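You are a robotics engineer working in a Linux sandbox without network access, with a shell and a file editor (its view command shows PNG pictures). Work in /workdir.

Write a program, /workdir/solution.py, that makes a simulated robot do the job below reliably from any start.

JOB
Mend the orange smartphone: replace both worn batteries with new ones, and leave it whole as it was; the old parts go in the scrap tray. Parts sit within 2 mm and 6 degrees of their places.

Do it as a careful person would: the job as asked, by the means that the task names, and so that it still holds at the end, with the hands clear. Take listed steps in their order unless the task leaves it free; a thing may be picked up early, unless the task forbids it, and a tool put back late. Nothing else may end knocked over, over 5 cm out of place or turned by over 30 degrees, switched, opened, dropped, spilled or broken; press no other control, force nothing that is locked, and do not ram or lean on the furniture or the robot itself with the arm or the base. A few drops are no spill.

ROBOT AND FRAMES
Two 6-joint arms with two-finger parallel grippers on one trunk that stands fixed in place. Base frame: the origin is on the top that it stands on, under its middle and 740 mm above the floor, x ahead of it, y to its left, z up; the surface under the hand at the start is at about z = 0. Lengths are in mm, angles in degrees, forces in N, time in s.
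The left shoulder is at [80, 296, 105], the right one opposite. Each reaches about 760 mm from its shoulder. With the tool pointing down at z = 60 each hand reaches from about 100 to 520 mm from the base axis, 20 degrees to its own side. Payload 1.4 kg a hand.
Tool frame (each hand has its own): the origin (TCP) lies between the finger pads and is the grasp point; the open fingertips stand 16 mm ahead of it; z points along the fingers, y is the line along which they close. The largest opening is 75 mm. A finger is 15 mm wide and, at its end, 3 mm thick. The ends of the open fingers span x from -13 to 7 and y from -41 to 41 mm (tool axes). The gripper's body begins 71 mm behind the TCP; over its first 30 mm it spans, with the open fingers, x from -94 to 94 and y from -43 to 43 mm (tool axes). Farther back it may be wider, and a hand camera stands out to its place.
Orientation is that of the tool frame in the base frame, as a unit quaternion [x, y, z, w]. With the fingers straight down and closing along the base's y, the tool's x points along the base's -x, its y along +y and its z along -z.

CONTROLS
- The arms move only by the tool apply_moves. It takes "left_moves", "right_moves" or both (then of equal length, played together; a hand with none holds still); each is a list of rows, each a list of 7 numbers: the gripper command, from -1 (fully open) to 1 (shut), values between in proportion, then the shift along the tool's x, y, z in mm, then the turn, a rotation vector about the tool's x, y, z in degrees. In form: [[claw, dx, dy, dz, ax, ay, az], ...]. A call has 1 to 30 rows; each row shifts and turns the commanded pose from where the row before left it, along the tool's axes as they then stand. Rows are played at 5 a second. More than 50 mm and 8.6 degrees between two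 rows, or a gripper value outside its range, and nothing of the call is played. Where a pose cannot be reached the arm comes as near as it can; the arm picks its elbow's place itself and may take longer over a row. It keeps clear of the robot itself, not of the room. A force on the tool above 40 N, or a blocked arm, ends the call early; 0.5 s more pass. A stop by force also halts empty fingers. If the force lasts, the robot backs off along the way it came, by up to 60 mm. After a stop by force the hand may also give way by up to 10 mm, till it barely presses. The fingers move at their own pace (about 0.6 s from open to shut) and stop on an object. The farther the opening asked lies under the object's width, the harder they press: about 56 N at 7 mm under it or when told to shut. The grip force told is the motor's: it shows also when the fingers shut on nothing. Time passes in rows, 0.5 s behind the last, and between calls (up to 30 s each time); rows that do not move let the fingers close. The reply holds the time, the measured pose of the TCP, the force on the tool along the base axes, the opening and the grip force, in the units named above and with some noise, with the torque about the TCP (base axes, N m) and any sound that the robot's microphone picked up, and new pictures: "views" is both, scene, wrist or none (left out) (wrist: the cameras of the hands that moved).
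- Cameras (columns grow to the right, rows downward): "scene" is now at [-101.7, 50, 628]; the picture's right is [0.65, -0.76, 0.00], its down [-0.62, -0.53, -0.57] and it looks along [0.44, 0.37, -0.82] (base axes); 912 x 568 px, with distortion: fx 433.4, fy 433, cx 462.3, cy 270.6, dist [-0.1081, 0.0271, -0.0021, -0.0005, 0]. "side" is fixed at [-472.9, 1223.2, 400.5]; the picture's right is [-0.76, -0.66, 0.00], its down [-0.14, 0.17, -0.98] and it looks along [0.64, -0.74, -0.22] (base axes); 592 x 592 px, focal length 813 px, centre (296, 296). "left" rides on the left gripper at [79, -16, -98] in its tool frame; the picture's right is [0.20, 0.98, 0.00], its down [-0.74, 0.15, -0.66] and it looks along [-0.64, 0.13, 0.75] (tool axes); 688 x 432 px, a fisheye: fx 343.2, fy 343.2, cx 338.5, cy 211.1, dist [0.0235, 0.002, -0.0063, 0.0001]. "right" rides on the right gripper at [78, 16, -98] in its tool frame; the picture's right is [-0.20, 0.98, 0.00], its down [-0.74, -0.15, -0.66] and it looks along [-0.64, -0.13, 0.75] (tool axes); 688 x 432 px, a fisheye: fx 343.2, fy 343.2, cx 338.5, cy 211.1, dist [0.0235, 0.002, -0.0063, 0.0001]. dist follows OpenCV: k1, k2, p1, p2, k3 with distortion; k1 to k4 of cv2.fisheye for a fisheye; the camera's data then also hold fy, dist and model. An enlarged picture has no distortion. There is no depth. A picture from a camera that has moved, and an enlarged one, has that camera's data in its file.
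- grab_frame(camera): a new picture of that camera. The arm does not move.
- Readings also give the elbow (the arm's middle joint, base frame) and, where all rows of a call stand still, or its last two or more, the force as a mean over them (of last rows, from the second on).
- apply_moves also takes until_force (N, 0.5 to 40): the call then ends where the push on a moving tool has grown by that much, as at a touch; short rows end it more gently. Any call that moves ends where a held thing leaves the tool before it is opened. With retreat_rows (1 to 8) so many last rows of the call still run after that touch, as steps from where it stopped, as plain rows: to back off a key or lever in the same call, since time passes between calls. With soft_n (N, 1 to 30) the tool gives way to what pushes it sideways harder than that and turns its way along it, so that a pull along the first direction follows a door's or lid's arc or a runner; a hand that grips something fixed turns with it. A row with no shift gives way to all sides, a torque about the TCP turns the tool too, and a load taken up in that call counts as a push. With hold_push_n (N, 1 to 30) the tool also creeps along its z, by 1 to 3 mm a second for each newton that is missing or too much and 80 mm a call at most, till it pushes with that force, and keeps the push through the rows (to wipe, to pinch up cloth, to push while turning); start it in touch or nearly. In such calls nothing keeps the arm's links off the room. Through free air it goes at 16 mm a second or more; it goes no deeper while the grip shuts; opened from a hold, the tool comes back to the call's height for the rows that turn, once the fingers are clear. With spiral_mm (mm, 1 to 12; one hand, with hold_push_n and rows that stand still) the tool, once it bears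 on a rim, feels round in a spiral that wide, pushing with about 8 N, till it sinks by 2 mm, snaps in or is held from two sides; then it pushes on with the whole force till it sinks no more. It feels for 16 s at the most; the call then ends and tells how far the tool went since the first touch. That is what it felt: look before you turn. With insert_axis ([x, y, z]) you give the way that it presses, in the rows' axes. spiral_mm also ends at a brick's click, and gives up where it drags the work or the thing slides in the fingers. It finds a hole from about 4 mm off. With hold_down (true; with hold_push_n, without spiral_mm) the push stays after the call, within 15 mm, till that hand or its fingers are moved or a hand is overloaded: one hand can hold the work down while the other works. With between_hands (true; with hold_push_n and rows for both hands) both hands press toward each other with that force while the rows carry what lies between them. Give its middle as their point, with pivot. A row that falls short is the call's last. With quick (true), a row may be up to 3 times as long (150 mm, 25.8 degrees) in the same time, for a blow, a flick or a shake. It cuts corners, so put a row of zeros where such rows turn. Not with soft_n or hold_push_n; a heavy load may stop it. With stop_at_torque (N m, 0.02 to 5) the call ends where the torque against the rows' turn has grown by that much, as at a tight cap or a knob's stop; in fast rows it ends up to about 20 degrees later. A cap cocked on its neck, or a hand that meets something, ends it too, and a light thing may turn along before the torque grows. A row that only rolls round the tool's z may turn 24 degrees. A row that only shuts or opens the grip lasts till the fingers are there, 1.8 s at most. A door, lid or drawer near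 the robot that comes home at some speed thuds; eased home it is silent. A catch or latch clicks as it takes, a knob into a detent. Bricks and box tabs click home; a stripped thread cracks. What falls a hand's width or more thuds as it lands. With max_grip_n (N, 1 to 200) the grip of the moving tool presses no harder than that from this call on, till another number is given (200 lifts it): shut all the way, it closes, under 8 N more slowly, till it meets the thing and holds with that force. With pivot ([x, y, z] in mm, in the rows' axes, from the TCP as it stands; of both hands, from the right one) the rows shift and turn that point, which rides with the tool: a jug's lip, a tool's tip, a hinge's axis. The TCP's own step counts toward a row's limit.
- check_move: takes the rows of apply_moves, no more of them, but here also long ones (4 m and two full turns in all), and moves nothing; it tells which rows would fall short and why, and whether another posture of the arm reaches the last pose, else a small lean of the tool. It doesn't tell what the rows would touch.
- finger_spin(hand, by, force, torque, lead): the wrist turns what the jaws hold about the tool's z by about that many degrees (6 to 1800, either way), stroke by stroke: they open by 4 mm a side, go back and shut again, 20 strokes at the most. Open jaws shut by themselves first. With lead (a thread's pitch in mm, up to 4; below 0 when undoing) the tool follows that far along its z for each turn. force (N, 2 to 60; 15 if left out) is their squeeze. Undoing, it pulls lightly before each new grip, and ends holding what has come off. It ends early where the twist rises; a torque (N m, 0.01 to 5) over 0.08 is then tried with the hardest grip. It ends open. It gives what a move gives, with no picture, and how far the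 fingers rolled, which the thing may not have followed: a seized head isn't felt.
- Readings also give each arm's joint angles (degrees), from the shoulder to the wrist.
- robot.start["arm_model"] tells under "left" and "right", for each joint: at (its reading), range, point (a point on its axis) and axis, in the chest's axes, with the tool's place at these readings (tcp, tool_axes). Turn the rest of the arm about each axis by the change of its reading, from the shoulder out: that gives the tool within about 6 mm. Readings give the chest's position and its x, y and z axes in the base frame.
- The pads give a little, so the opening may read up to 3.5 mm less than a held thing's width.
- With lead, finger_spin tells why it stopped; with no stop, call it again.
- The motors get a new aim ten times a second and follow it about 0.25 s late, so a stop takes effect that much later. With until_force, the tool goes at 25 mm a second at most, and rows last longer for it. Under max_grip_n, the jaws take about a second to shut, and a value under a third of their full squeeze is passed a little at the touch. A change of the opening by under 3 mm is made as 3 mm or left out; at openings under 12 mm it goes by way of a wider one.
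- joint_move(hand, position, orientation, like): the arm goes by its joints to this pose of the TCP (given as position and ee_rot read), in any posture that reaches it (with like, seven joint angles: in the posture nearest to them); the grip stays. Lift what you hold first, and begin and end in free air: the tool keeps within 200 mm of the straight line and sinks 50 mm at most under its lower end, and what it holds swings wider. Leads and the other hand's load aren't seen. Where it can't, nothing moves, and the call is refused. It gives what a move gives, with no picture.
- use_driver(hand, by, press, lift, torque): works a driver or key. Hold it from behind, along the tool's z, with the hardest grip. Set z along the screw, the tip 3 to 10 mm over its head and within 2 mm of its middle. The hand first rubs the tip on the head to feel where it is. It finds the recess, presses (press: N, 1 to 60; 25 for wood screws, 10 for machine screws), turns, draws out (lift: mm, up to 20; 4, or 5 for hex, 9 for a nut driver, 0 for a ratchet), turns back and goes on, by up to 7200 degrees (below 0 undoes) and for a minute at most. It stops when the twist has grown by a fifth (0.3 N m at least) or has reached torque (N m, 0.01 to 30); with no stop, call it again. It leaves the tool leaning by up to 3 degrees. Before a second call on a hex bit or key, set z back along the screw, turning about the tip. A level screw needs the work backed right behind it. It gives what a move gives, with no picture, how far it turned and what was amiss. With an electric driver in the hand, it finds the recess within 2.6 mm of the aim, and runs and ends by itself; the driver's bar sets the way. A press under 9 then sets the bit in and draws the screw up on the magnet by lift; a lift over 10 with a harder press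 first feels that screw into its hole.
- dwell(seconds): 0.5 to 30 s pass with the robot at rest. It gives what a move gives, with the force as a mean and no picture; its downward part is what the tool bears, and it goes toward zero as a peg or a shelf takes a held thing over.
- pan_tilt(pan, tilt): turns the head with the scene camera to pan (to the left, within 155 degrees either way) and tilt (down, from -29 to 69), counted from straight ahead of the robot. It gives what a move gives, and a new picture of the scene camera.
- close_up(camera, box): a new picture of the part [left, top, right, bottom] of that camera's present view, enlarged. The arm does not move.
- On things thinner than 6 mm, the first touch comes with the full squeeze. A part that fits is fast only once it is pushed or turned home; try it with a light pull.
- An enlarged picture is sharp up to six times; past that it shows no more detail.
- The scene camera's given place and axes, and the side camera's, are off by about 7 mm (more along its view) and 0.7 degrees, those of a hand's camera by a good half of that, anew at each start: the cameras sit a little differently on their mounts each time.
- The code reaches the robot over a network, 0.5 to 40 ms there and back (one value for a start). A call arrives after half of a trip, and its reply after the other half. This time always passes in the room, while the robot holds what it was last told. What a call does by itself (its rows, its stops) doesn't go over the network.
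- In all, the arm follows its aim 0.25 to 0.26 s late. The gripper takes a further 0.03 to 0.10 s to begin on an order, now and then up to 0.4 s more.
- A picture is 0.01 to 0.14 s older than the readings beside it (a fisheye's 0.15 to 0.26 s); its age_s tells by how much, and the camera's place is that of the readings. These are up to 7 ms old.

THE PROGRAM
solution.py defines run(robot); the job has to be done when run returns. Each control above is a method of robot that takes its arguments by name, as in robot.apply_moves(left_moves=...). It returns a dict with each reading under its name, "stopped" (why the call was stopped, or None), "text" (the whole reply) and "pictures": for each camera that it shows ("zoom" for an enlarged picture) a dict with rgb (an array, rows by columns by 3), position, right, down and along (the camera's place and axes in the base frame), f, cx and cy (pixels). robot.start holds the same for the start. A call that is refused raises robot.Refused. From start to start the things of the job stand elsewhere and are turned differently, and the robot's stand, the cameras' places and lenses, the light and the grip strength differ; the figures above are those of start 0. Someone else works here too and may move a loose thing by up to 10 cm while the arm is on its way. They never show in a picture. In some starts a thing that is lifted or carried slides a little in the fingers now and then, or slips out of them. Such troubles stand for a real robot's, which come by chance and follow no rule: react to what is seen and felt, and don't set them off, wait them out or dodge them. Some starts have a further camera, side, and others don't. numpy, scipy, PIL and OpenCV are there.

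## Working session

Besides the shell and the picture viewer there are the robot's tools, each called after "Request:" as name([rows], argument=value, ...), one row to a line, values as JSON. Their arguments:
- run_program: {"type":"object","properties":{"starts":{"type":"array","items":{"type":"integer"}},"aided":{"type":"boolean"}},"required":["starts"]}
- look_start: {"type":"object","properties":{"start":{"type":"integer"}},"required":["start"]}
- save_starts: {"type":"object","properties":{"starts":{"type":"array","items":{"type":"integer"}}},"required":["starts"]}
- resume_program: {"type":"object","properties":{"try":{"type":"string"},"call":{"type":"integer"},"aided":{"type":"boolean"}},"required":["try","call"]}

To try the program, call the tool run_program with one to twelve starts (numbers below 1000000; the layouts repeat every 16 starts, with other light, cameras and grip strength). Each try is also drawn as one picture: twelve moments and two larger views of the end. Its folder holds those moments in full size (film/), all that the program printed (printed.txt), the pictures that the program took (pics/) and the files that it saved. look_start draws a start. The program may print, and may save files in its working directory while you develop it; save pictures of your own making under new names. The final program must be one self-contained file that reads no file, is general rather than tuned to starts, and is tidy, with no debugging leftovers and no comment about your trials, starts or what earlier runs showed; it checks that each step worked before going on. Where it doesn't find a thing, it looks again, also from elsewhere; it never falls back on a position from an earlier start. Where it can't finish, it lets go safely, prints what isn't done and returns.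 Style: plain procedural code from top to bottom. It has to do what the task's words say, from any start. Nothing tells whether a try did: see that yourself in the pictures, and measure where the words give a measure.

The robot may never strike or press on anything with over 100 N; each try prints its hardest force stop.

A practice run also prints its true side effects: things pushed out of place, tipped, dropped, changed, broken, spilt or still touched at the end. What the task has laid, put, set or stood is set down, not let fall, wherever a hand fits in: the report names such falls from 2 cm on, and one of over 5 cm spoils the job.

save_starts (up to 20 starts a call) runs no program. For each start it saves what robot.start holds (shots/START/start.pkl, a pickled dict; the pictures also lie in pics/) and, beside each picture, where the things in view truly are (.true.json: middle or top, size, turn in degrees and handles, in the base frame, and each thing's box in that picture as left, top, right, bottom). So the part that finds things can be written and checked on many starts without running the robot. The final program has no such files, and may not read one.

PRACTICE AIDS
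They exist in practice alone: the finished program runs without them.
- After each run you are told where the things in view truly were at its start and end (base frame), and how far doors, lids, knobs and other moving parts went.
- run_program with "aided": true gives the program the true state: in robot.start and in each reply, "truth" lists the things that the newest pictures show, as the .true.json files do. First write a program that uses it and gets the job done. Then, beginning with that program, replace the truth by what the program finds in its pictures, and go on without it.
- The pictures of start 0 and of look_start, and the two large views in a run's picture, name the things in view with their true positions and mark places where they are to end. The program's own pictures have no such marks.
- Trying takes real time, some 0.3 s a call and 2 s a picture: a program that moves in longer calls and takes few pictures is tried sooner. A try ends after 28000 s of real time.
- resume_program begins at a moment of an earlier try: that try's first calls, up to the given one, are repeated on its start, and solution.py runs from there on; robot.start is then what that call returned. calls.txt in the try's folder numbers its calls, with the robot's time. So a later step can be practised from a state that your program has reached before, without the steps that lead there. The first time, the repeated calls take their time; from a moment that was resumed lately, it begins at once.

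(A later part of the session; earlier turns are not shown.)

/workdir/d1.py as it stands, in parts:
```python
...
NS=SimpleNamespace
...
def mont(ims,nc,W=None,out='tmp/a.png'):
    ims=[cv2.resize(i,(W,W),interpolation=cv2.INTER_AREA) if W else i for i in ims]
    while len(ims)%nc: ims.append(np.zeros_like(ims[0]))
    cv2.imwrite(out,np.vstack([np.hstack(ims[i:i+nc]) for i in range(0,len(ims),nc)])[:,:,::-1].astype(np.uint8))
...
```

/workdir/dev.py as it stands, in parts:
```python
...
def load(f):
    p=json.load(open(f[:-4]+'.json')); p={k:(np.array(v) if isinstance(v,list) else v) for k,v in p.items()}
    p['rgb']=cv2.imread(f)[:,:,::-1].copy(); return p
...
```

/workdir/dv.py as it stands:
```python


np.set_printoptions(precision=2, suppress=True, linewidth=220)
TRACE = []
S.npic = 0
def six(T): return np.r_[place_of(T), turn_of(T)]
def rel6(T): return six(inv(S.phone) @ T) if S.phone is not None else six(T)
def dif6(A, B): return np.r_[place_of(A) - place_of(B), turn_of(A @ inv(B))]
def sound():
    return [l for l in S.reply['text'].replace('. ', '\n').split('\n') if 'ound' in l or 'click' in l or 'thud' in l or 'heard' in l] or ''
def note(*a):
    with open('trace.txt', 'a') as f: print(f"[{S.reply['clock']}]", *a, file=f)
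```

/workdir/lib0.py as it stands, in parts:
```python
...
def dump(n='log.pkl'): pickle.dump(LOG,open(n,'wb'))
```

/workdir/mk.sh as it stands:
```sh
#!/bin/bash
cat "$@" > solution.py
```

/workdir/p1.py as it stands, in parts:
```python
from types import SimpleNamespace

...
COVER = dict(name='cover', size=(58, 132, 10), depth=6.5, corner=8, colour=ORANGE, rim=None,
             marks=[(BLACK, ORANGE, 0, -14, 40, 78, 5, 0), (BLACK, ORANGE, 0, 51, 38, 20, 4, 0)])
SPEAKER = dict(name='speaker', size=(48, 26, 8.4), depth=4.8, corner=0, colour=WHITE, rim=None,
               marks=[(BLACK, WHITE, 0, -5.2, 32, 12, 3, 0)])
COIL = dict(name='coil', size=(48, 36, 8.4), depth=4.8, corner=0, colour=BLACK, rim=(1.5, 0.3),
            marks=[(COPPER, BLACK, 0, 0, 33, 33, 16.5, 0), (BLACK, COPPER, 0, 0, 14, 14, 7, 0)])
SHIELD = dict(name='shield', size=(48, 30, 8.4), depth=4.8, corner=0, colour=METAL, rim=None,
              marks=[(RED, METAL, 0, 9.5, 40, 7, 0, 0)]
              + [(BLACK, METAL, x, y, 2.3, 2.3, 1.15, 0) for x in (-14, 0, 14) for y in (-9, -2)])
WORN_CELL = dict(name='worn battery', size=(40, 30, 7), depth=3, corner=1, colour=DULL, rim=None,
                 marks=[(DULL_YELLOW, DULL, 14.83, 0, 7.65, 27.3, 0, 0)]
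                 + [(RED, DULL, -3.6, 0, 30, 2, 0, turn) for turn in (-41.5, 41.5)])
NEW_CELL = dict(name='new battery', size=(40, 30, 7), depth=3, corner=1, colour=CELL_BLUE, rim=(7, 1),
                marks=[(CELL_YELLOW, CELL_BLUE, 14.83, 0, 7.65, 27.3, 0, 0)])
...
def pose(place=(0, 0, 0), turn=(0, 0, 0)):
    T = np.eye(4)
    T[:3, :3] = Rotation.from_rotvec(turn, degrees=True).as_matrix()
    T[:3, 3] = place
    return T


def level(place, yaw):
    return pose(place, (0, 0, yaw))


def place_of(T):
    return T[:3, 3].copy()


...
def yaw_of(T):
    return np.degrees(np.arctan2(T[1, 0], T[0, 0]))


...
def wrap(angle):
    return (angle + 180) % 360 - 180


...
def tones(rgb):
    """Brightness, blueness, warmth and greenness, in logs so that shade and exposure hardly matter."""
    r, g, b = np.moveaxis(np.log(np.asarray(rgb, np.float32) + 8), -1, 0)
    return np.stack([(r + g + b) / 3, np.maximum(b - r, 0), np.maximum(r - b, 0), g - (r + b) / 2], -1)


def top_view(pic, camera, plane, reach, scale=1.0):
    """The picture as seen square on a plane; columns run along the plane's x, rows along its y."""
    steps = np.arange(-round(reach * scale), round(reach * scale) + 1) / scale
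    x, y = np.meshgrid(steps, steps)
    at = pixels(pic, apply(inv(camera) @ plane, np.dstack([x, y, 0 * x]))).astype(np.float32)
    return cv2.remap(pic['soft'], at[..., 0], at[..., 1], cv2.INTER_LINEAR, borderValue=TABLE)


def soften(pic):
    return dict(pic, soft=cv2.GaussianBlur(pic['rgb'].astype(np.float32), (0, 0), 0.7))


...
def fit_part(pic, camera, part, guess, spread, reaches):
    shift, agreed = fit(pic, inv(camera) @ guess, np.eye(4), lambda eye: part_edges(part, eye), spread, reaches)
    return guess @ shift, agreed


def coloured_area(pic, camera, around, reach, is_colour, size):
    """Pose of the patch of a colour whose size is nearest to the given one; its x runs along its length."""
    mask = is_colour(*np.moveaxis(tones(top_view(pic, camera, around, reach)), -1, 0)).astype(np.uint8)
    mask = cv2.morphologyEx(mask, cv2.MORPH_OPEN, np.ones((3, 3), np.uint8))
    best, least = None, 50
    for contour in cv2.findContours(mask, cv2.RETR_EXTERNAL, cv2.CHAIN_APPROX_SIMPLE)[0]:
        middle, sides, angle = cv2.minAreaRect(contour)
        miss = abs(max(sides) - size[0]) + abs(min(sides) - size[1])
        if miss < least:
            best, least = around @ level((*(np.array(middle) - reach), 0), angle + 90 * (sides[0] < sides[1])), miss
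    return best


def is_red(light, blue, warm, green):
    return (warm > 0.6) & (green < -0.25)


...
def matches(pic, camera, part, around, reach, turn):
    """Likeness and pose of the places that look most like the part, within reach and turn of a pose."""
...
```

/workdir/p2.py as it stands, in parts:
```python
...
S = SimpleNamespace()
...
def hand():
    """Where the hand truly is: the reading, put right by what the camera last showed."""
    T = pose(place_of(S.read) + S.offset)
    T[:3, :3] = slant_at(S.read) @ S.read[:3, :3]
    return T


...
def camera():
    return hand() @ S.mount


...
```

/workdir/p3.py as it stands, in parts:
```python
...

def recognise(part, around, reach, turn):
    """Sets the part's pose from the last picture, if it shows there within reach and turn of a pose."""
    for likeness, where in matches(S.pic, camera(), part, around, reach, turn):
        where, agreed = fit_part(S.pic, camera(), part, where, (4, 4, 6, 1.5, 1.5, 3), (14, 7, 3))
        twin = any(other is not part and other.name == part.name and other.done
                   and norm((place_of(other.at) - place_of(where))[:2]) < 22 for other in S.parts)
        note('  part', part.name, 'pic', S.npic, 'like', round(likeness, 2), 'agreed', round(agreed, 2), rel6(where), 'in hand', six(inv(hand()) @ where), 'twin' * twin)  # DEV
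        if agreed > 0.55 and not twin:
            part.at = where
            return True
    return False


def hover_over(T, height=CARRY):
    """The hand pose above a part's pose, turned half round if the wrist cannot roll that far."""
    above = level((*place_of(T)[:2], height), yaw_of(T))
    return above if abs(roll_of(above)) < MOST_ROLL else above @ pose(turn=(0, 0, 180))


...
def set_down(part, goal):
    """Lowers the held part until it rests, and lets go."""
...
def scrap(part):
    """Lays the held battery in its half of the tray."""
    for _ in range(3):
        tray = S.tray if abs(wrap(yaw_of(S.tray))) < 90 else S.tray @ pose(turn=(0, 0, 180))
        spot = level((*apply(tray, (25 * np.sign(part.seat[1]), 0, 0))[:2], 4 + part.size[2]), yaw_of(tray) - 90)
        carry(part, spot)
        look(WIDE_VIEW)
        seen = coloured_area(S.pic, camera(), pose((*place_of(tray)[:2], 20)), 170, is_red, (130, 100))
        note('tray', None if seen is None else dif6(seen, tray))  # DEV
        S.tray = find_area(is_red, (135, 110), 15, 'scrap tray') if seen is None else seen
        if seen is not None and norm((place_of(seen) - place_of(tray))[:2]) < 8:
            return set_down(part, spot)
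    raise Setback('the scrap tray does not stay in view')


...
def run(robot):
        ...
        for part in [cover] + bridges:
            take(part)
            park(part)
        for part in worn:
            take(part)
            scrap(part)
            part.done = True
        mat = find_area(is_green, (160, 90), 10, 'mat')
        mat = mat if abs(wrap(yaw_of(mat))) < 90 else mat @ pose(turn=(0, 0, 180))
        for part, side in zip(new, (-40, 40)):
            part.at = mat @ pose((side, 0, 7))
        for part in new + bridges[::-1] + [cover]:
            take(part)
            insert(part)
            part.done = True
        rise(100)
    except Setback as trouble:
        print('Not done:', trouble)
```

```bash
cd /workdir && cut -c1-250 runs/011_start0/trace.txt | sed 's/ sd \[.*//' | head -150
```

```text
[1.6] move 5 {} None F [1.4, -0.3, 0.8] w 75.0 hand [282.65 244.27 111.    -0.36   0.18 -90.  ] err [-0.83 -1.39  1.   -0.11  0.34 -0.  ] 
[8.1] move 32 {} None F [-0.3, 0.9, 0.1] w 75.0 hand [124.18 522.91 109.7    0.09  -0.43  68.57] err [ 24.24  -3.6   -0.3    0.32  -0.26 -11.43] 
[9.1] move 32 {} None F [0.6, -0.8, 0.2] w 75.0 hand [101.41 529.98 110.1    0.18  -0.53  79.44] err [ 1.47  3.48  0.1   0.44 -0.27 -0.55] 
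[9.1] mount [ 0.56 -4.39  8.76  0.02  0.39 -0.34] 1.0
[9.1] mount [ 0.56 -4.39  8.76  0.02  0.39 -0.34] 1.0
[15.0] move 24 {} None F [-0.2, 0.5, 0.7] w 75.0 hand [263.79 347.68  61.2   -0.24   0.08   0.81] err [ 0.79 -0.32  2.2  -0.24  0.08  0.81] 
[15.0]   part cover pic 2 like 0.88 agreed 1.0 [271.09 344.36  34.59  -0.29  -1.15  -1.86] in hand [  7.29  -3.31 -26.62  -0.05  -1.23  -2.67] 
[15.0] plate pic 2 0.56 hand [-6.91  2.36 60.59  0.48  1.14  2.62] jump [-0.07 -0.6  -0.18  0.42 -0.1  -0.04]
[15.8] move 1 {} None F [-0.6, 0.5, 0.8] w 75.0 hand [-0.87  0.04 58.5   0.09  0.08  0.35] err [-0.86  0.06 -0.5   0.09  0.07  0.35] 
[15.8] plate pic 3 0.67 hand [-2.45 -1.44 58.25  0.42  0.38 -0.26] jump [-1.6  -1.46 -0.25  0.34  0.3  -0.61]
[15.8]   part cover pic 3 like 0.91 agreed 1.0 [-0.12  0.   33.74  0.26 -0.3  -0.01] in hand [  2.49   1.27 -24.51  -0.16  -0.68   0.25] 
[16.7] move 1 {'max_grip_n': 22} None F [0.3, -0.8, -0.6] w 71.0 hand [-2.64 -1.99 58.25  0.26  0.38 -0.74] err [-0.21 -0.55  0.   -0.17  0.01 -0.48] 
[18.0] move 4 {} None F [0.3, 0.4, 0.5] w 71.0 hand [ 1.35  0.48 41.46  0.43 -0.58 -0.43] err [ 1.52  0.46  1.72  0.16 -0.29 -0.42] 
[18.0] plate pic 4 0.62 hand [ 3.55 -1.45 41.8   0.23 -0.67 -1.11] jump [ 2.22 -1.91  0.33 -0.2  -0.09 -0.67]
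[18.0]   part cover pic 4 like 0.89 agreed 1.0 [-0.05  0.02 33.73  0.19 -0.13 -0.04] in hand [-3.72  1.36 -8.03 -0.03  0.54  1.07] 
[18.0]  steer 0 [ 3.62 -1.44  6.07  0.03 -0.54 -1.07]
[19.1] move 2 {'until_force': 8} None F [0.4, 0.0, -0.4] w 71.0 hand [ 0.2  -0.5  35.29  0.06 -0.18 -0.29] err [ 0.23 -0.52 -0.43 -0.13 -0.04 -0.25] 
[19.1] plate pic 5 0.58 hand [ 0.44 -0.71 34.98  0.09 -0.32 -0.38] jump [ 0.24 -0.21 -0.31  0.03 -0.14 -0.09]
[19.1]   part cover pic 5 like 0.88 agreed 1.0 [-0.    0.05 33.77  0.18 -0.08 -0.05] in hand [-0.45  0.75 -1.21  0.09  0.24  0.33] 
[19.1]  steer 1 [ 0.44 -0.75 -0.79 -0.09 -0.24 -0.33]
[20.9] move 6 {'until_force': 6} None F [0.7, 0.5, -0.1] w 71.0 hand [ 0.18 -0.17 28.08  0.26 -0.16  0.27] err [ 0.17 -0.24  0.81  0.08 -0.09  0.31] 
[20.9] plate pic 6 0.5 hand [-0.12  0.59 27.78  0.31 -0.13  0.61] jump [-0.3   0.76 -0.3   0.05  0.03  0.34]
[20.9]   part cover pic 6 like 0.86 agreed 1.0 [ 0.01 -0.11 33.79  0.22 -0.16 -0.07] in hand [ 0.14 -0.67  6.01 -0.09 -0.04 -0.68] 
[20.9]  steer 0 [-0.15  0.68  0.49  0.09  0.04  0.68]
[22.5] move 1 {'max_grip_n': 22} None F [0.1, 0.5, -0.1] w 57.5 hand [-0.02  0.6  25.58  0.31 -0.13  0.77] err [ 0.1   0.   -2.2   0.   -0.    0.16] 
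[22.5] plate pic 7 0.3 hand [ 0.07  0.18 25.44  0.29 -0.16  0.59] jump [ 0.09 -0.42 -0.14 -0.02 -0.03 -0.18]
[22.5]   part cover pic 7 like 0.85 agreed 1.0 [ 0.03 -0.35 33.82  0.27 -0.21 -0.1 ] in hand [-0.02 -0.49  8.38 -0.02 -0.05 -0.69] 
[22.5] GRIPPED cover [ 0.03 -0.35 33.82  0.27 -0.21 -0.1 ] seat (0, 0, 34) grip [-0.02 -0.49  8.38 -0.02 -0.05 -0.69] 57.5
[24.9] move 9 {} None F [-0.3, -0.7, -0.9] w 57.5 hand [-0.76 -0.3  38.64  0.12 -0.    0.59] err [-0.85 -0.45 -2.8  -0.16  0.16  0.  ] ['heard: pop']
[25.9] move 2 {} None F [0.7, -1.1, -0.2] w 57.5 hand [-0.41  0.01 48.24  0.12  0.16  0.59] err [0.35 0.3  0.24 0.   0.16 0.  ] 
[25.9] plate pic 8 0.19 hand [-0.41  0.01 48.24  0.12  0.16  0.59] jump [ 0.23  0.18 -0.81  0.08 -0.03 -0.05]
[25.9]   part cover pic 8 like 0.85 agreed 1.0 [-0.41 -0.5  56.64  0.03  0.09 -0.08] in hand [-0.02 -0.5   8.4  -0.09 -0.07 -0.68] 
[29.2] move 13 {} None F [2.6, 1.1, 0.3] w 57.5 hand [-133.85 -204.82   50.54    0.09   -0.14  -63.5 ] err [ 1.07 -0.93  2.54 -0.1  -0.11 -0.03] 
[29.2]   part cover pic 9 like 0.84 agreed 1.0 [-134.31 -205.01   58.91    0.02   -0.18  -64.18] in hand [-0.03 -0.48  8.37 -0.04 -0.06 -0.68] 
[31.3] move 7 {'until_force': 8} None F [0.4, -0.4, -0.5] w 57.5 hand [-136.6  -203.21   13.74    0.09   -0.16  -63.64] err [-1.61  0.79  0.11 -0.08 -0.16 -0.17] 
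[34.1] move 13 {'until_force': 4} stopped in row 11 (left hand): the force on the tool changed by as much as was asked; the commanded pose now lies on the row's line, as far along as the tool got F [-0.1, -0.2, 0.4] w 57.5 hand [-137.13 -203.23    4.
[35.3] move 13 {'until_force': 4} stopped in row 4 (left hand): the force on the tool changed by as much as was asked; the commanded pose now lies on the row's line, as far along as the tool got F [-0.5, -0.5, -0.1] w 57.5 hand [-136.99 -203.35    4.
[35.3] DOWN cover height 2.8115848561403975
[36.2] move 1 {'max_grip_n': 22} None F [-0.5, 2.0, 0.2] w 69.5 hand [-136.9  -202.77    4.25    0.09    0.18  -63.75] err [ 0.12  0.58 -0.2   0.29  0.3  -0.11] 
[37.8] move 5 {} None F [0.6, 0.4, 0.2] w 69.5 hand [-137.4  -202.11   16.55    0.17    0.61  -63.74] err [-0.48  0.68 -1.7   0.29  0.29  0.01] 
[37.8]   part cover pic 10 like 0.87 agreed 1.0 [-137.52 -203.25   12.95   -1.5    -0.01  -64.28] in hand [ 1.01 -0.6  -3.59 -1.04 -1.33 -0.55] 
[39.2] move 4 {} None F [0.7, 0.9, -1.1] w 69.5 hand [-137.92 -201.62   47.65    0.18    0.61  -63.74] err [-0.5   0.5  -0.35 -0.   -0.   -0.  ] 
[42.0] move 11 {} None F [-1.0, 0.2, -1.0] w 69.5 hand [ -1.33 -47.98  57.55  -0.14  -0.23  -0.38] err [-1.36 -0.94  1.95 -0.15 -0.22 -0.38] 
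[42.0] plate pic 11 0.95 hand [ -3.18 -46.04  57.37   0.11  -0.17  -0.63] jump [-1.87  1.93 -0.17  0.25  0.06 -0.26]
[42.0]   part speaker pic 11 like 0.97 agreed 1.0 [  0.04 -46.53  30.    -0.89   0.09   0.01] in hand [  3.14  -0.51 -27.38  -1.     0.25   0.65] 
[43.3] move 1 {'max_grip_n': 22} None F [0.0, -0.2, 0.1] w 55.8 hand [ -1.96 -45.15  57.77   0.27  -0.33  -0.15] err [ 1.25  0.85  0.4   0.16 -0.17  0.48] 
[44.6] move 4 {} None F [-0.5, -0.5, 0.4] w 55.8 hand [  0.45 -46.07  37.69  -0.78  -0.26   0.02] err [ 0.42  0.35  1.69  0.1  -0.36  0.01] 
[44.6] plate pic 12 0.71 hand [  0.41 -45.29  38.63  -0.48  -0.05   0.07] jump [-0.04  0.77  0.95  0.3   0.22  0.05]
[44.6]   part speaker pic 12 like 0.96 agreed 1.0 [ -0.01 -46.64  30.18  -0.78   0.12   0.04] in hand [-0.42 -1.28 -8.46 -0.31  0.16 -0.03] 
[44.6]  steer 0 [ 0.4   1.24  6.47  0.31 -0.16  0.03]
[45.6] move 2 {'until_force': 8} None F [-1.2, 0.5, 0.0] w 55.8 hand [ -0.32 -45.91  32.23  -0.48   0.11  -0.09] err [-0.29  0.71  0.05  0.31 -0.01 -0.13] 
[45.6] plate pic 13 0.67 hand [  0.07 -46.15  32.05  -0.81   0.19   0.2 ] jump [ 0.39 -0.23 -0.18 -0.33  0.07  0.29]
[45.6]   part speaker pic 13 like 0.95 agreed 1.0 [  0.04 -46.66  30.2   -0.68   0.18   0.05] in hand [-0.02 -0.49 -1.85  0.13 -0.01 -0.15] 
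[45.6]  steer 1 [ 0.02  0.49 -0.15 -0.13  0.01  0.15]
[47.2] move 5 {'until_force': 6} None F [0.6, 1.1, 0.5] w 55.8 hand [ -0.25 -47.06  25.55  -0.8    0.34   0.36] err [-0.28 -0.33  0.14 -0.12  0.17  0.31] 
[47.2] plate pic 14 0.63 hand [ -0.17 -46.75  25.79  -0.76   0.44   0.32] jump [ 0.07  0.3   0.25  0.04  0.1  -0.04]
[47.2]   part speaker pic 14 like 0.95 agreed 1.0 [  0.21 -46.71  30.23  -0.64   0.27  -0.05] in hand [ 0.34 -0.02  4.45  0.12 -0.17 -0.37] 
[47.2]  steer 0 [-0.36  0.01  0.36 -0.12  0.17  0.37]
[48.4] move 1 {'max_grip_n': 22} None F [1.0, 0.8, 0.3] w 47.5 hand [  0.18 -46.78  25.8   -0.92   0.6    0.33] err [ 0.35 -0.05  0.   -0.16  0.17  0.  ] 
[48.4] plate pic 15 0.6 hand [  0.26 -46.83  24.89  -0.86   0.62   0.33] jump [ 0.09 -0.03 -0.9   0.07  0.01  0.01]
[48.4]   part speaker pic 15 like 0.93 agreed 1.0 [  0.24 -46.74  30.27  -0.69   0.28  -0.04] in hand [-0.08  0.    5.38  0.17 -0.33 -0.38] 
[48.4] GRIPPED speaker [  0.24 -46.74  30.27  -0.69   0.28  -0.04] seat (0, -47, 30.6) grip [-0.08  0.    5.38  0.17 -0.33 -0.38] 47.5
[50.8] move 9 {} None F [-0.1, 0.6, -0.8] w 47.5 hand [ -1.75 -48.16  37.    -1.09   1.17   0.34] err [-2.06 -1.27 -3.9  -0.22  0.56  0.01] ['heard: pop']
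[51.8] move 2 {} None F [-0.3, -0.2, -0.6] w 47.5 hand [ -1.86 -47.86  48.6   -1.1    1.18   0.34] err [-0.1  0.3  0.6 -0.   0.   0. ] 
[51.8] plate pic 16 0.68 hand [ -1.1  -47.56  47.09  -1.16   0.93   0.46] jump [ 0.8   0.32 -1.49 -0.06 -0.25  0.11]
[51.8]   part speaker pic 16 like 0.93 agreed 1.0 [ -1.08 -47.46  52.47  -0.97   0.46  -0.01] in hand [-0.07  0.    5.39  0.19 -0.47 -0.47] 
[55.0] move 13 {} None F [0.9, -0.2, -1.1] w 47.5 hand [ -95.93 -283.31   48.36    0.2    -0.03  -63.59] err [ 0.29  1.85  0.36 -0.21 -0.49  0.09] 
[55.0]   part speaker pic 17 like 0.81 agreed 1.0 [ -95.97 -283.24   53.7     0.12   -0.2   -63.86] in hand [-0.09  0.02  5.34  0.02 -0.18 -0.27] 
[57.0] move 6 {'until_force': 8} None F [-1.1, -0.3, 0.0] w 47.5 hand [ -93.72 -287.11   17.56    0.28    0.06  -63.81] err [ 2.37 -1.97  2.49  0.1  -0.19  0.06] 
[60.1] move 13 {'until_force': 4} stopped in row 13 (left hand): the force on the tool changed by as much as was asked; the commanded pose now lies on the row's line, as far along as the tool got F [-0.1, 1.4, 0.7] w 47.5 hand [ -94.4  -287.66    4.4
[61.5] move 13 {'until_force': 4} stopped in row 4 (left hand): the force on the tool changed by as much as was asked; the commanded pose now lies on the row's line, as far along as the tool got F [0.1, -0.5, 0.7] w 47.5 hand [ -94.4  -287.66    4.46
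[61.5] DOWN speaker height 1.3953658249721421
[62.4] move 1 {'max_grip_n': 22} None F [-0.4, 0.0, 0.0] w 59.5 hand [ -94.3  -287.56    4.46    0.2    -0.03  -63.95] err [ 0.1   0.1   0.   -0.   -0.    0.11] 
[63.9] move 5 {} None F [-0.3, -0.1, -0.6] w 59.5 hand [ -95.84 -286.     16.26    0.36    0.48  -63.94] err [-1.49  1.61 -2.2   0.4   0.31  0.01] 
[63.9]   part speaker pic 18 like 0.94 agreed 1.0 [ -94.57 -286.74    9.54   -1.56    0.93  -64.03] in hand [ 1.29  0.81 -6.71 -1.78 -0.61 -0.1 ] 
[65.3] move 4 {} None F [0.0, -0.4, -0.5] w 59.5 hand [ -95.53 -286.02   47.26    0.28    0.39  -63.94] err [ 0.31 -0.03 -0.74 -0.11 -0.02 -0.  ] 
[68.7] move 14 {} None F [0.2, -0.9, -0.1] w 59.5 hand [  2.41 -12.18  58.06   0.26  -0.13  -0.38] err [ 2.37 -1.26  2.46  0.26 -0.14 -0.38] 
[68.7] plate pic 19 0.84 hand [  4.04 -19.61  59.32   0.02  -0.39  -1.66] jump [ 1.68 -7.41  1.3  -0.25 -0.27 -1.28]
[68.7]   part coil pic 19 like 0.93 agreed 0.67 [  0.03 -11.18  30.85  -0.04  -0.29  -0.18] in hand [ -4.44   8.3  -28.45  -0.06   0.1    1.48] 
[70.0] move 1 {'max_grip_n': 22} None F [0.7, 0.4, 0.1] w 55.5 hand [  3.28 -19.38  59.32  -0.15  -0.23  -1.66] err [-0.75  0.26  0.   -0.16  0.17  0.  ] 
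[71.6] move 5 {} None F [-0.3, 0.0, -0.3] w 55.5 hand [ -0.01 -12.35  38.53  -0.09  -0.61  -0.04] err [-0.05 -1.18  1.68 -0.06 -0.32  0.14] 
[71.6] plate pic 20 0.58 hand [-1.36 -7.93 39.31 -0.18 -0.5   0.89] jump [-1.35  4.42  0.81 -0.08  0.12  0.93]
[71.6]   part coil pic 20 like 0.91 agreed 0.61 [  0.08 -12.78  33.57  -2.33   0.61   0.48] in hand [ 1.32 -4.86 -5.77 -2.15  1.12 -0.4 ] 
[71.6]  steer 0 [-1.47  4.63  3.92  2.15 -1.12  0.4 ]
[72.6] move 2 {'until_force': 8} None F [-0.7, -1.0, -1.6] w 55.5 hand [ -1.61 -11.38  32.85  -2.11   1.11   0.6 ] err [-1.67  1.37 -2.71  0.23  0.49  0.11] 
[72.6] plate pic 21 0.62 hand [ -2.08 -11.06  32.57  -1.89   1.07   0.83] jump [-0.47  0.34 -0.28  0.21 -0.05  0.23]
[72.6]   part coil pic 21 like 0.87 agreed 0.7 [  0.09 -12.28  32.62  -1.62   0.63   0.41] in hand [ 2.15 -1.25  0.04  0.27 -0.43 -0.43] 
[72.6]  steer 1 [-2.16  1.24 -2.03 -0.27  0.43  0.43]
[73.4] move 1 {'until_force': 8} None F [0.0, 0.2, -0.9] w 55.5 hand [ -1.39 -12.78  33.08  -2.05   0.9    0.59] err [-1.51 -0.51 -1.54 -0.42  0.28  0.18] 
[73.4] plate pic 22 0.64 hand [ -1.26 -11.8   32.74  -2.18   0.98   0.72] jump [ 0.14  1.   -0.3  -0.13  0.09  0.14]
[73.4]   part coil pic 22 like 0.88 agreed 0.66 [  0.21 -12.39  32.83  -1.81   0.62   0.46] in hand [ 1.46 -0.61  0.09  0.37 -0.36 -0.26] 
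[73.4]  steer 2 [-1.46  0.61 -2.09 -0.37  0.36  0.26]
[74.2] move 1 {'until_force': 8} None F [-0.8, 0.3, -0.2] w 55.5 hand [  1.34 -11.8   35.53  -1.77   0.26   0.47] err [ 1.13  0.49  0.7   0.04 -0.37  0.01] 
[74.2] plate pic 23 0.62 hand [  1.01 -11.89  34.62  -1.98   0.51   0.46] jump [-0.32 -0.06 -0.91 -0.21  0.25 -0.01]
[74.2]   part coil pic 23 like 0.89 agreed 0.68 [  0.19 -12.31  32.71  -1.65   0.64   0.46] in hand [-0.8  -0.35 -1.94  0.33  0.14  0.01] 
[74.2]  steer 3 [ 0.8   0.36 -0.06 -0.33 -0.14 -0.01]
[76.0] move 5 {'until_force': 6} None F [0.7, 1.6, 0.0] w 55.5 hand [  1.4  -13.33  30.72  -1.81   0.34   0.29] err [ 1.23 -0.92  2.81 -0.17 -0.3  -0.17] 
[76.0] plate pic 24 0.64 hand [  2.3  -13.55  32.24  -1.55   0.12   0.25] jump [ 0.89 -0.28  1.51  0.26 -0.22 -0.05]
[76.0]   part coil pic 24 like 0.88 agreed 0.67 [  0.17 -12.2   32.37  -1.4    0.44   0.31] in hand [-2.13  1.35  0.16  0.15  0.32  0.07] 
[76.0]  steer 0 [ 2.12 -1.36  4.65 -0.15 -0.32 -0.07]
[77.0] move 2 {'until_force': 8} None F [-0.1, -0.6, 0.0] w 55.5 hand [  0.8  -13.26  28.03  -1.39   0.45   0.41] err [ 0.64 -0.96  0.46  0.01  0.01  0.09] 
[77.0] plate pic 25 0.63 hand [  1.27 -13.93  28.23  -1.55   0.14   0.16] jump [ 0.46 -0.68  0.18 -0.16 -0.31 -0.25]
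[77.0]   part coil pic 25 like 0.87 agreed 0.7 [  0.2  -12.25  32.33  -1.4    0.44   0.35] in hand [-1.08  1.57  4.14  0.15  0.3   0.19] 
[77.0]  steer 1 [ 1.1  -1.58  0.67 -0.15 -0.3  -0.19]
[78.2] move 1 {'max_grip_n': 22} None F [-1.3, 0.8, 1.1] w 47.5 hand [  0.84 -13.56  27.73  -1.63   0.22   0.  ] err [-0.43  0.38 -0.5  -0.08  0.08 -0.16] 
[78.2] plate pic 26 0.61 hand [  0.07 -14.02  26.95  -1.6    0.44   0.09] jump [-0.77 -0.44 -0.8   0.03  0.21  0.09]
[78.2]   part coil pic 26 like 0.87 agreed 0.61 [  0.03 -11.11  30.6    0.04   0.12   0.04] in hand [-0.06  2.81  3.73  1.64 -0.32 -0.05] 
[78.2] GRIPPED coil [  0.03 -11.11  30.6    0.04   0.12   0.04] seat (0, -11, 30.6) grip [-0.06  2.81  3.73  1.64 -0.32 -0.05] 47.5
[80.6] move 9 {} None F [0.2, -0.2, -1.0] w 47.5 hand [ -1.28 -14.79  40.15  -1.68   0.68   0.09] err [-1.37 -0.72 -2.8  -0.07  0.24 -0.  ] ['heard: pop']
[81.4] move 1 {} None F [0.7, -0.1, -1.3] w 47.5 hand [ -0.78 -15.4   48.35  -1.76   0.76  -0.07] err [ 0.47 -0.62  0.35 -0.08  0.08 -0.16] 
[81.4] plate pic 27 0.66 hand [ -0.31 -13.72  46.84  -1.62   0.57   0.05] jump [ 0.5   1.72 -1.45  0.14 -0.19  0.12]
[81.4]   part coil pic 27 like 0.87 agreed 0.58 [ -0.33 -10.86  50.57  -0.26   0.53   0.17] in hand [-0.06  2.75  3.81  1.35 -0.04  0.13] 
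[85.5] move 17 {} None F [-0.6, 0.6, -0.3] w 47.5 hand [-146.43 -309.56   45.92   -0.21    0.88  -76.21] err [ 1.35  4.44 -2.08  0.62 -0.59  0.05] 
[85.5]   part coil pic 28 like 0.81 agreed 0.88 [-143.32 -308.74   49.18    0.59   -0.57  -76.51] in hand [-0.09  3.18  3.3   1.41 -0.59 -0.3 ] 
[87.2] move 5 {'until_force': 8} None F [0.3, 0.1, 0.3] w 47.5 hand [-147.21 -318.01   19.83   -0.91    1.02  -75.75] err [ 0.71 -3.88  2.65 -0.32 -0.23  0.1 ] 
[90.3] move 13 {'until_force': 4} stopped in row 13 (left hand): the force on the tool changed by as much as was asked; the commanded pose now lies on the row's line, as far along as the tool got F [0.1, -0.8, -0.2] w 47.5 hand [-147.06 -317.28    8.
[91.7] move 13 {'until_force': 4} stopped in row 4 (left hand): the force on the tool changed by as much as was asked; the commanded pose now lies on the row's line, as far along as the tool got F [-0.5, -0.3, 0.1] w 47.5 hand [-147.43 -317.49    8.0
[91.7] DOWN coil height 2.863521221682989
[92.6] move 1 {'max_grip_n': 22} None F [-0.4, -0.4, 0.0] w 59.5 hand [-147.55 -317.58    7.84   -1.08    1.54  -75.63] err [-0.13 -0.09 -0.19  0.07  0.47  0.12] 
[94.2] move 5 {} None F [0.0, 0.4, -1.2] w 59.5 hand [-148.11 -317.13   19.15   -1.      1.8   -75.74] err [-0.54  0.46 -2.7   0.21  0.14 -0.11] 
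[94.2]   part coil pic 29 like 0.86 agreed 0.83 [-144.26 -317.29   11.17   -2.48   -0.2   -76.23] in hand [ 1.21  3.94 -7.84  0.07 -2.31 -0.53] 
[95.6] move 4 {} None F [-0.3, 1.4, -0.4] w 59.5 hand [-148.46 -315.64   47.55   -1.      1.8   -75.74] err [-0.3   1.5  -0.45 -0.   -0.   -0.  ] 
[99.9] move 19 {} None F [0.7, 0.6, -0.1] w 59.5 hand [ 1.4  25.55 56.7  -0.01 -0.23  0.03] err [ 1.35 -1.49  1.1  -0.02 -0.23  0.03] 
[99.9] plate pic 30 0.56 hand [ 4.74 19.71 58.46 -0.2  -0.11 -0.86] jump [ 3.34 -5.84  1.74 -0.19  0.12 -0.88]
[99.9]   part shield pic 30 like 0.94 agreed 1.0 [ 0.   26.91 30.89 -0.04 -0.11  0.01] in hand [ -4.9    7.22 -27.53   0.17  -0.     0.86] 
[101.3] move 1 {'max_grip_n': 22} None F [0.4, 0.5, -0.6] w 56.5 hand [ 4.41 19.2  58.46 -0.2   0.05 -0.86] err [-0.35 -0.5  -0.    0.01  0.16  0.  ] 
[102.6] move 4 {} None F [0.5, 0.9, 0.4] w 56.5 hand [ 1.01 26.89 39.86  0.09 -0.42 -0.05] err [ 1.01 -0.06  2.97  0.11 -0.31 -0.06] 
[102.6] plate pic 31 0.46 hand [-1.64 29.15 40.63  0.11 -0.34  0.7 ] jump [-2.65  2.26  0.78  0.03  0.07  0.76]
[102.6]   part shield pic 31 like 0.94 agreed 1.0 [ 0.03 26.41 31.01  0.24 -0.1  -0.05] in hand [ 1.58 -2.78 -9.62  0.13  0.24 -0.76] 
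[102.6]  steer 0 [-1.66  2.78  7.61 -0.13 -0.24  0.76]
[103.8] move 3 {'until_force': 8} None F [0.2, -0.4, 0.3] w 56.5 hand [-1.05 27.63 32.33 -0.05 -0.18  0.22] err [-1.03  1.26 -0.68 -0.29 -0.07  0.27] 
[103.8] plate pic 32 0.42 hand [-1.45 28.91 31.62 -0.02 -0.23  0.54] jump [-0.41  1.28 -0.7   0.03 -0.05  0.32]
[103.8]   part shield pic 32 like 0.92 agreed 1.0 [ 0.04 26.5  30.98  0.2  -0.08 -0.03] in hand [ 1.47 -2.42 -0.66  0.21  0.15 -0.57] 
[103.8]  steer 1 [-1.5   2.41 -1.36 -0.21 -0.15  0.57]
[104.6] move 1 {'until_force': 8} None F [0.7, -0.6, 0.8] w 56.5 hand [-1.18 26.09 31.22 -0.09  0.17  0.06] err [-1.24 -0.36 -1.75 -0.28  0.25  0.09] 
[104.6] plate pic 33 0.42 hand [-0.54 26.82 31.1  -0.05 -0.06  0.11] jump [ 0.65  0.73 -0.12  0.05 -0.23  0.05]
[104.6]   part shield pic 33 like 0.9 agreed 1.0 [ 0.08 26.6  30.92  0.12 -0.03 -0.05] in hand [ 0.62 -0.23 -0.18  0.16  0.03 -0.16] 
[104.6]  steer 2 [-0.62  0.23 -1.82 -0.16 -0.03  0.16]
[105.4] move 1 {'until_force': 8} None F [-0.4, 0.1, 0.3] w 56.5 hand [ 0.18 26.14 31.5  -0.04 -0.06 -0.21] err [ 0.09 -0.45 -1.42 -0.16 -0.02 -0.17] 
[105.4] plate pic 34 0.42 hand [-0.23 25.61 31.33 -0.07  0.06 -0.33] jump [-0.41 -0.54 -0.16 -0.02  0.12 -0.12]
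[105.4]   part shield pic 34 like 0.9 agreed 1.0 [ 0.02 26.56 30.97  0.08 -0.14 -0.05] in hand [ 0.24  0.95 -0.36  0.14 -0.2   0.28] 
[105.4]  steer 3 [-0.25 -0.95 -1.64 -0.14  0.2  -0.28]
[106.8] move 4 {'until_force': 6} None F [1.7, 0.4, 0.6] w 56.5 hand [ 1.5  27.08 29.13  0.34 -0.18 -0.01] err [ 1.48  0.47  2.96  0.26 -0.05  0.04] 
[106.8] plate pic 35 0.41 hand [ 1.76 26.63 30.29  0.31 -0.09 -0.2 ] jump [ 0.26 -0.44  1.16 -0.03  0.09 -0.18]
[106.8]   part shield pic 35 like 0.88 agreed 1.0 [ 0.03 26.59 30.96  0.08 -0.12 -0.04] in hand [-1.73 -0.04  0.68 -0.23 -0.03  0.16] 
[106.8]  steer 0 [ 1.73  0.04  4.12  0.23  0.03 -0.16]
[107.9] move 2 {'until_force': 8} None F [-0.3, -0.2, 0.9] w 56.5 hand [-0.66 25.71 25.89  0.15  0.07 -0.19] err [-0.73 -0.87 -0.27  0.07  0.19 -0.16] 
[107.9] plate pic 36 0.41 hand [-0.46 25.31 25.2   0.24  0.04 -0.24] jump [ 0.2  -0.4  -0.69  0.09 -0.03 -0.04]
[107.9]   part shield pic 36 like 0.83 agreed 1.0 [ 0.04 26.51 30.97  0.06 -0.13 -0.06] in hand [ 0.5   1.23  5.77 -0.18 -0.17  0.18] 
[107.9]  steer 1 [-0.52 -1.21 -0.97  0.18  0.17 -0.18]
```

```bash
cd /workdir && cut -c1-250 runs/011_start0/trace.txt | sed 's/ sd \[.*//' | tail -22; echo; cut -c1-250 runs/011_start3/trace.txt | sed 's/ sd \[.*//' | tail -14; ls runs/011_start0/pics | tail -12;  ls runs/011_start3/pics | tail -8
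```

```text
[135.2]  steer 1 [ 0.39  1.75  1.   -0.17  0.22  0.45]
[136.8] move 5 {'until_force': 6} None F [0.3, 2.2, 2.0] w 44.5 hand [ 0.33 11.22 26.09 -0.87 -0.34 -0.16] err [ 0.37  0.8   0.28 -0.18 -0.26 -0.21] 
[136.8] plate pic 46 0.4 hand [ 0.03 11.51 25.66 -0.98 -0.25  0.02] jump [-0.3   0.3  -0.42 -0.11  0.09  0.18]
[136.8]   part worn battery pic 46 like 0.82 agreed 0.91 [ 0.02  6.12 29.44 -1.15 -0.67 -0.26] in hand [ 0.   -5.45  3.69 -0.17 -0.42 -0.28] 
[136.8]  steer 0 [-0.06  1.46 -0.68  0.17  0.42  0.28]
[137.8] move 1 {'max_grip_n': 22} None F [-1.4, -0.6, 0.1] w 39.2 hand [-0.13 11.76 25.76 -1.14 -0.41  0.02] err [-0.16  0.25  0.1  -0.17 -0.16  0.  ] 
[137.8] plate pic 47 0.4 hand [ 0.37 11.59 25.71 -0.99 -0.39  0.01] jump [ 0.51 -0.17 -0.06  0.15  0.02 -0.01]
[137.8]   part worn battery pic 47 like 0.78 agreed 0.93 [ 0.35  6.2  29.45 -1.45 -0.47 -0.35] in hand [ 0.   -5.46  3.64 -0.46 -0.07 -0.35] 
[137.8] GRIPPED worn battery [ 0.35  6.2  29.45 -1.45 -0.47 -0.35] seat (0, -26, 29) grip [ 0.   -5.46  3.64 -0.46 -0.07 -0.35] 39.2
[140.0] move 8 {} None F [-0.7, 0.9, -1.1] w 39.2 hand [-0.75  9.67 37.81 -1.31  0.25 -0.15] err [-1.18 -1.89 -3.9  -0.3   0.65 -0.16] 
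[140.9] move 2 {} None F [1.1, 0.4, -1.2] w 39.2 hand [-0.85  9.86 47.71 -1.32  0.25 -0.07] err [-0.1   0.2  -0.29 -0.    0.    0.08] 
[140.9] plate pic 48 0.43 hand [-0.96 10.62 46.32 -1.24  0.21 -0.19] jump [-0.1   0.79 -1.38  0.07 -0.04 -0.12]
[140.9]   part worn battery pic 48 like 0.78 agreed 0.94 [-0.97  5.3  49.99 -1.45 -0.2  -0.68] in hand [-0.   -5.39  3.55 -0.21 -0.4  -0.5 ] 
[145.2] move 18 {} None F [-1.6, 1.4, -2.0] w 39.2 hand [  10.33 -177.57   48.67    0.58    0.08  -87.37] err [-0.24 -0.02  0.67  0.02 -0.12  0.28] 
[145.2]   part worn battery pic 49 like 0.61 agreed 0.92 [   4.97 -177.81   52.1     0.74   -0.46  -87.57] in hand [-0.03 -5.35  3.46  0.44 -0.26 -0.2 ] 
[145.2] tray [ -1.11 -16.28   5.     0.     0.   177.71]
[146.0] move 1 {} None F [-0.2, 0.0, -0.9] w 39.2 hand [  10.41 -191.34   48.08    0.16    0.5   -90.11] err [ 0.57  1.76  0.08  0.16 -0.23  0.12] 
[146.0]   part worn battery pic 51 like 0.61 agreed 0.92 [   5.13 -191.32   51.47    0.65   -0.11  -90.27] in hand [-0.03 -5.29  3.37  0.7  -0.08 -0.16] 
[146.0] tray [ -12.39    0.78    0.     -0.     -0.   -179.45]
[146.9] move 1 {} None F [1.4, -0.2, -0.5] w 39.2 hand [  -0.53 -193.3    47.49   -0.08    0.74  -90.34] err [ 2.04 -0.41 -0.51  0.33 -0.2  -0.61] 
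[146.9]   part worn battery pic 53 like 0.62 agreed 0.92 [  -5.78 -193.25   50.88    0.47    0.19  -90.48] in hand [-0.04 -5.28  3.34  0.7   0.   -0.14] 
[146.9] tray [-9.    0.    0.    0.    0.   91.74]

[143.0]  steer 0 [-0.15 -0.39  1.8   0.34  0.49  0.11]
[143.7] move 1 {'until_force': 8} None F [0.2, -0.6, 0.9] w 44.6 hand [ 0.43 10.79 26.17 -0.58 -0.23  0.04] err [0.46 0.77 0.   0.41 0.09 0.11] 
[143.7] plate pic 55 0.43 hand [ 0.15  9.73 25.76 -0.57 -0.17 -0.09] jump [-0.28 -1.06 -0.42  0.01  0.06 -0.13]
[143.7]   part worn battery pic 55 like 0.82 agreed 0.92 [-0.    5.85 29.6  -1.08 -0.88 -0.39] in hand [-0.13 -3.91  3.8  -0.51 -0.72 -0.29] 
[143.7]  steer 1 [ 0.07 -0.06 -0.77  0.51  0.72  0.29]
[144.9] move 1 {'max_grip_n': 22} None F [0.3, -0.4, 0.0] w 39.3 hand [ 0.17  9.66 25.86 -0.81 -0.24 -0.17] err [ 0.02 -0.07  0.11 -0.24 -0.08 -0.08] 
[144.9] plate pic 56 0.42 hand [ 0.22  9.8  25.85 -0.74 -0.29 -0.13] jump [ 0.06  0.15 -0.01  0.07 -0.05  0.04]
[144.9]   part worn battery pic 56 like 0.79 agreed 0.92 [ 0.17  5.78 29.63 -1.03 -0.85 -0.47] in hand [-0.02 -4.08  3.73 -0.3  -0.56 -0.34] 
[144.9] GRIPPED worn battery [ 0.17  5.78 29.63 -1.03 -0.85 -0.47] seat (0, -26, 29) grip [-0.02 -4.08  3.73 -0.3  -0.56 -0.34] 39.3
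[147.1] move 8 {} None F [-0.5, 0.1, -1.0] w 39.3 hand [-1.06  8.91 38.55 -0.81 -0.05 -0.05] err [-1.27 -0.92 -3.3  -0.08  0.24  0.08] 
[148.0] move 2 {} None F [0.5, -0.1, -1.1] w 39.3 hand [-0.89  9.6  47.75 -0.81  0.12 -0.05] err [ 0.15  0.7  -0.25 -0.    0.16 -0.  ] 
[148.0] plate pic 57 0.46 hand [-0.09  9.59 47.31 -0.78  0.07 -0.02] jump [ 0.81 -0.01 -0.44  0.03 -0.04  0.02]
[148.0]   part worn battery pic 57 like 0.8 agreed 0.92 [-0.13  5.66 50.94 -0.98 -0.6  -0.44] in hand [-0.04 -3.97  3.58 -0.2  -0.67 -0.43] 
[152.2] move 18 {} None F [0.9, 0.4, -0.2] w 39.3 hand [  -6.68 -183.75   50.67    0.99   -0.26  -90.22] err [ 2.41  1.04  2.67 -0.2  -0.59  0.47] 
154_zoom.json
154_zoom.png
155_zoom.json
155_zoom.png
157_zoom.json
157_zoom.png
158_zoom.json
158_zoom.png
160_zoom.json
160_zoom.png
161_zoom.json
161_zoom.png
165_zoom.json
165_zoom.png
167_zoom.json
167_zoom.png
170_zoom.json
170_zoom.png
173_zoom.json
173_zoom.png
```

```bash
cd /workdir && cat >> d1.py <<'E'
import glob, json
def picfile(run,n):
    return sorted(glob.glob(f'runs/{run}/pics/*_zoom.png'))[n-1]
def loadpic(run,n):
    f=picfile(run,n); j=json.load(open(f[:-4]+'.json')); j['rgb']=cv2.imread(f)[:,:,::-1].copy(); return soften(j)
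def show(items,nc=4,W=450):
    ims=[]
    for run,n in items:
        im=cv2.resize(loadpic(run,n)['rgb'],(W,W),interpolation=cv2.INTER_AREA); cv2.putText(im,f'{run[-7:]}:{n}',(5,20),0,.6,(255,0,255),2); ims.append(im)
    mont(ims,nc)
E
python3 -c "
from d1 import *
show([('011_start0',n) for n in (20,26,27,28,49,50,54)]+[('011_start3',58)])
print({k:v for k,v in loadpic('011_start0',20).items() if k not in ('rgb','soft')})"
```

```text
{'position': [282.4, 266.0, 156.2], 'right': [-0.9773, -0.2104, -0.0243], 'down': [-0.1772, 0.7497, 0.6376], 'along': [-0.1159, 0.6274, -0.77], 'f': 597.1, 'cx': 340.0, 'cy': 465.8, 'age_s': 0.25}
```

View /workdir/tmp/a.png

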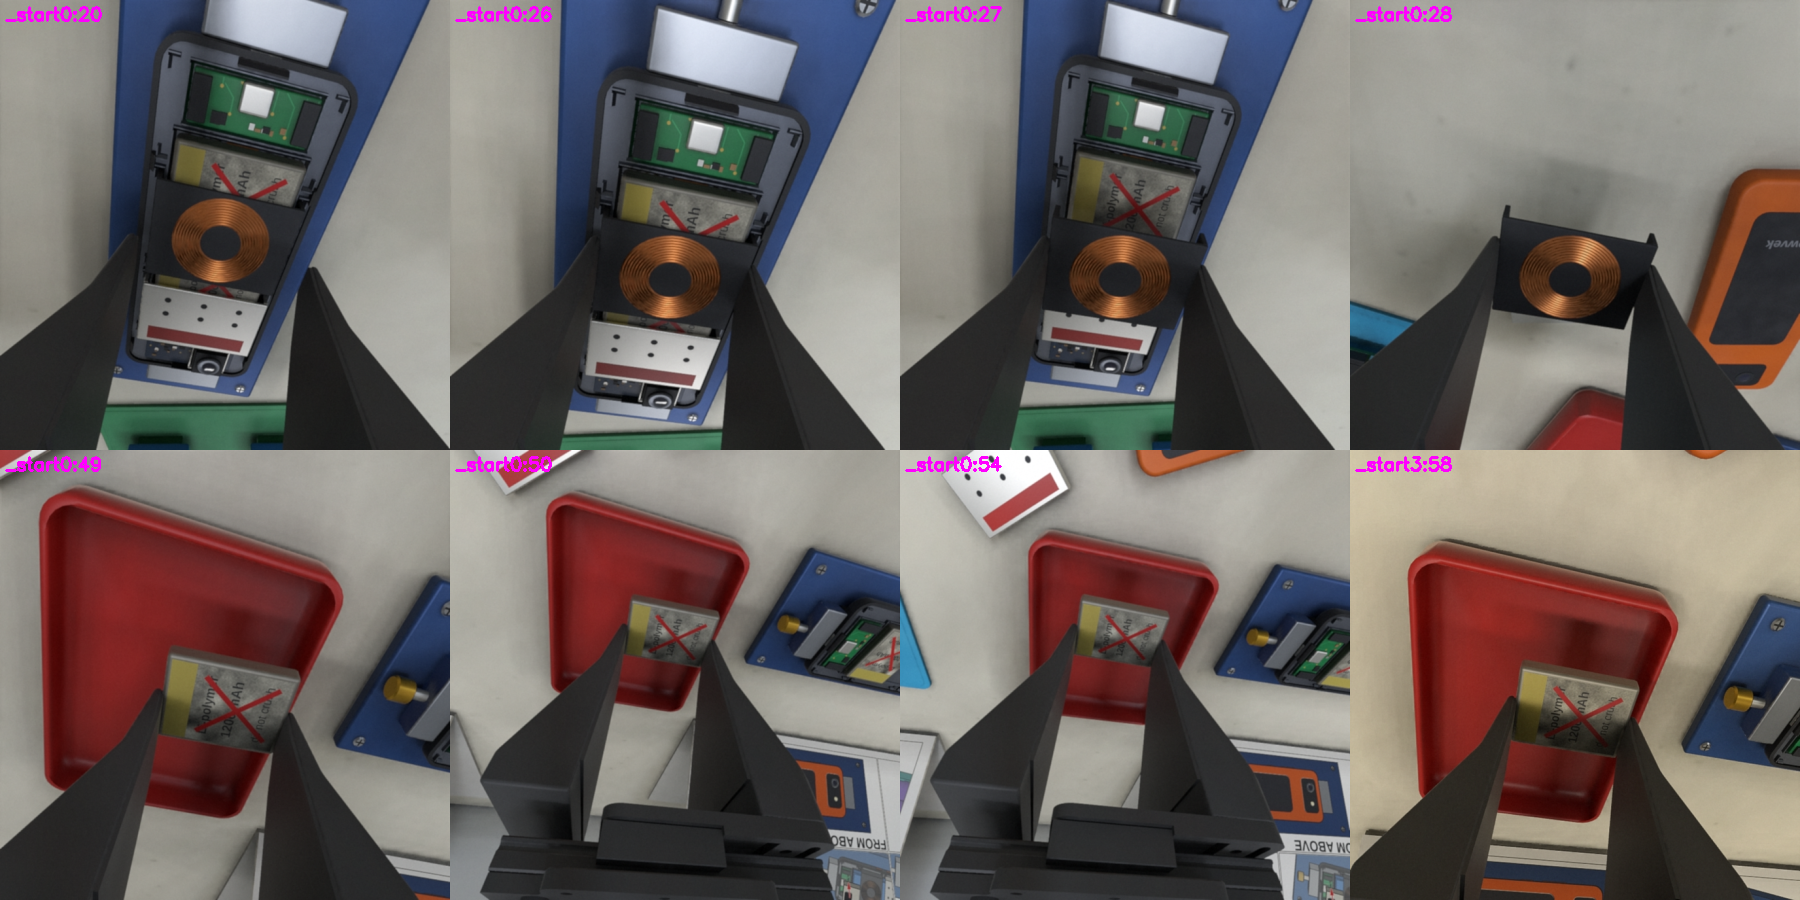

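```bash
cd /workdir && python3 - <<'E'
s=open('p1.py').read()
old=s[s.index("def coloured_area"):s.index("def is_red")]
new='''def coloured_area(pic, camera, around, reach, is_colour, size):
    """Pose of the patch of a colour, whole or in two pieces, that best fits a size; its x runs along its length."""
    mask = is_colour(*np.moveaxis(tones(top_view(pic, camera, around, reach)), -1, 0)).astype(np.uint8)
    mask = cv2.morphologyEx(mask, cv2.MORPH_OPEN, np.ones((3, 3), np.uint8))
    pieces = [c for c in cv2.findContours(mask, cv2.RETR_EXTERNAL, cv2.CHAIN_APPROX_SIMPLE)[0] if cv2.contourArea(c) > 350]
    best, least = None, 35
    for pair in combinations_with_replacement(pieces, 2):
        middle, sides, angle = cv2.minAreaRect(np.vstack(pair))
        miss = abs(max(sides) - size[0]) + abs(min(sides) - size[1])
        if miss < least:
            yaw = (angle + 90 * (sides[0] < sides[1]) + 90) % 180 - 90
            best, least = around @ level((*(np.array(middle) - reach), 0), yaw), miss
    return best


'''
s=s.replace(old,new).replace("from types import","from itertools import combinations_with_replacement\nfrom types import")
open('p1.py','w').write(s)
s=open('p3.py').read()
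old=s[s.index("def recognise"):s.index("def hover_over")]
new='''def recognise(part, around, reach, turn):
    """Sets the part's pose from the last picture, if it shows there within reach and turn of a pose."""
    keep(part, around, reach, turn)  # DEV
    best, most = None, 0.55
    twins = [other.at for other in S.parts if other is not part and other.name == part.name and other.at is not None]
    for likeness, where in matches(S.pic, camera(), part, around, reach, turn) + [(0, level(place_of(around), yaw_of(around)))]:
        where, agreed = fit_part(S.pic, camera(), part, where, (4, 4, 6, 1.5, 1.5, 3), (14, 7, 3))
        note('  part', part.name, 'pic', S.npic, 'like', round(likeness, 2), 'agreed', round(agreed, 2), rel6(where), 'in hand', six(inv(hand()) @ where))  # DEV
        if agreed > most and all(norm(place_of(where) - place_of(twin)) > 15 for twin in twins):
            best, most = where, agreed
        if most > 0.85:
            break
    if best is not None:
        part.at = best
    return best is not None


'''
s=s.replace(old,new)
s=s.replace("""        tray = S.tray if abs(wrap(yaw_of(S.tray))) < 90 else S.tray @ pose(turn=(0, 0, 180))
""","        tray = S.tray\n").replace("""        mat = mat if abs(wrap(yaw_of(mat))) < 90 else mat @ pose(turn=(0, 0, 180))
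""","")
s=s.replace("""[:2]) < 8:
            return set_down(part, spot)""","""[:2]) < 10:
            return set_down(part, spot)""")
open('p3.py','w').write(s)
s=open('dv.py').read()
s+='''def keep(part, around, reach, turn):
    import pickle
    with open('states.pkl', 'ab') as f: pickle.dump(dict(n=S.npic, name=part.name, camera=camera(), hand=hand(), phone=S.phone, around=around, reach=reach, turn=turn, held=S.held is part, mount=S.mount, width=S.width), f)
'''
open('dv.py','w').write(s)
E
cat >> d1.py <<'E'
def states(run):
    out=[]
    with open(f'runs/{run}/states.pkl','rb') as f:
        try:
            while True: out.append(pickle.load(f))
        except EOFError: return out
KIND={k['name']:NS(**k) for k in (COVER,SPEAKER,COIL,SHIELD,WORN_CELL,NEW_CELL)}
E
./mk.sh p1.py p2.py dv.py p3.py && python3 -c "import solution"
```

```text
(no output)
```

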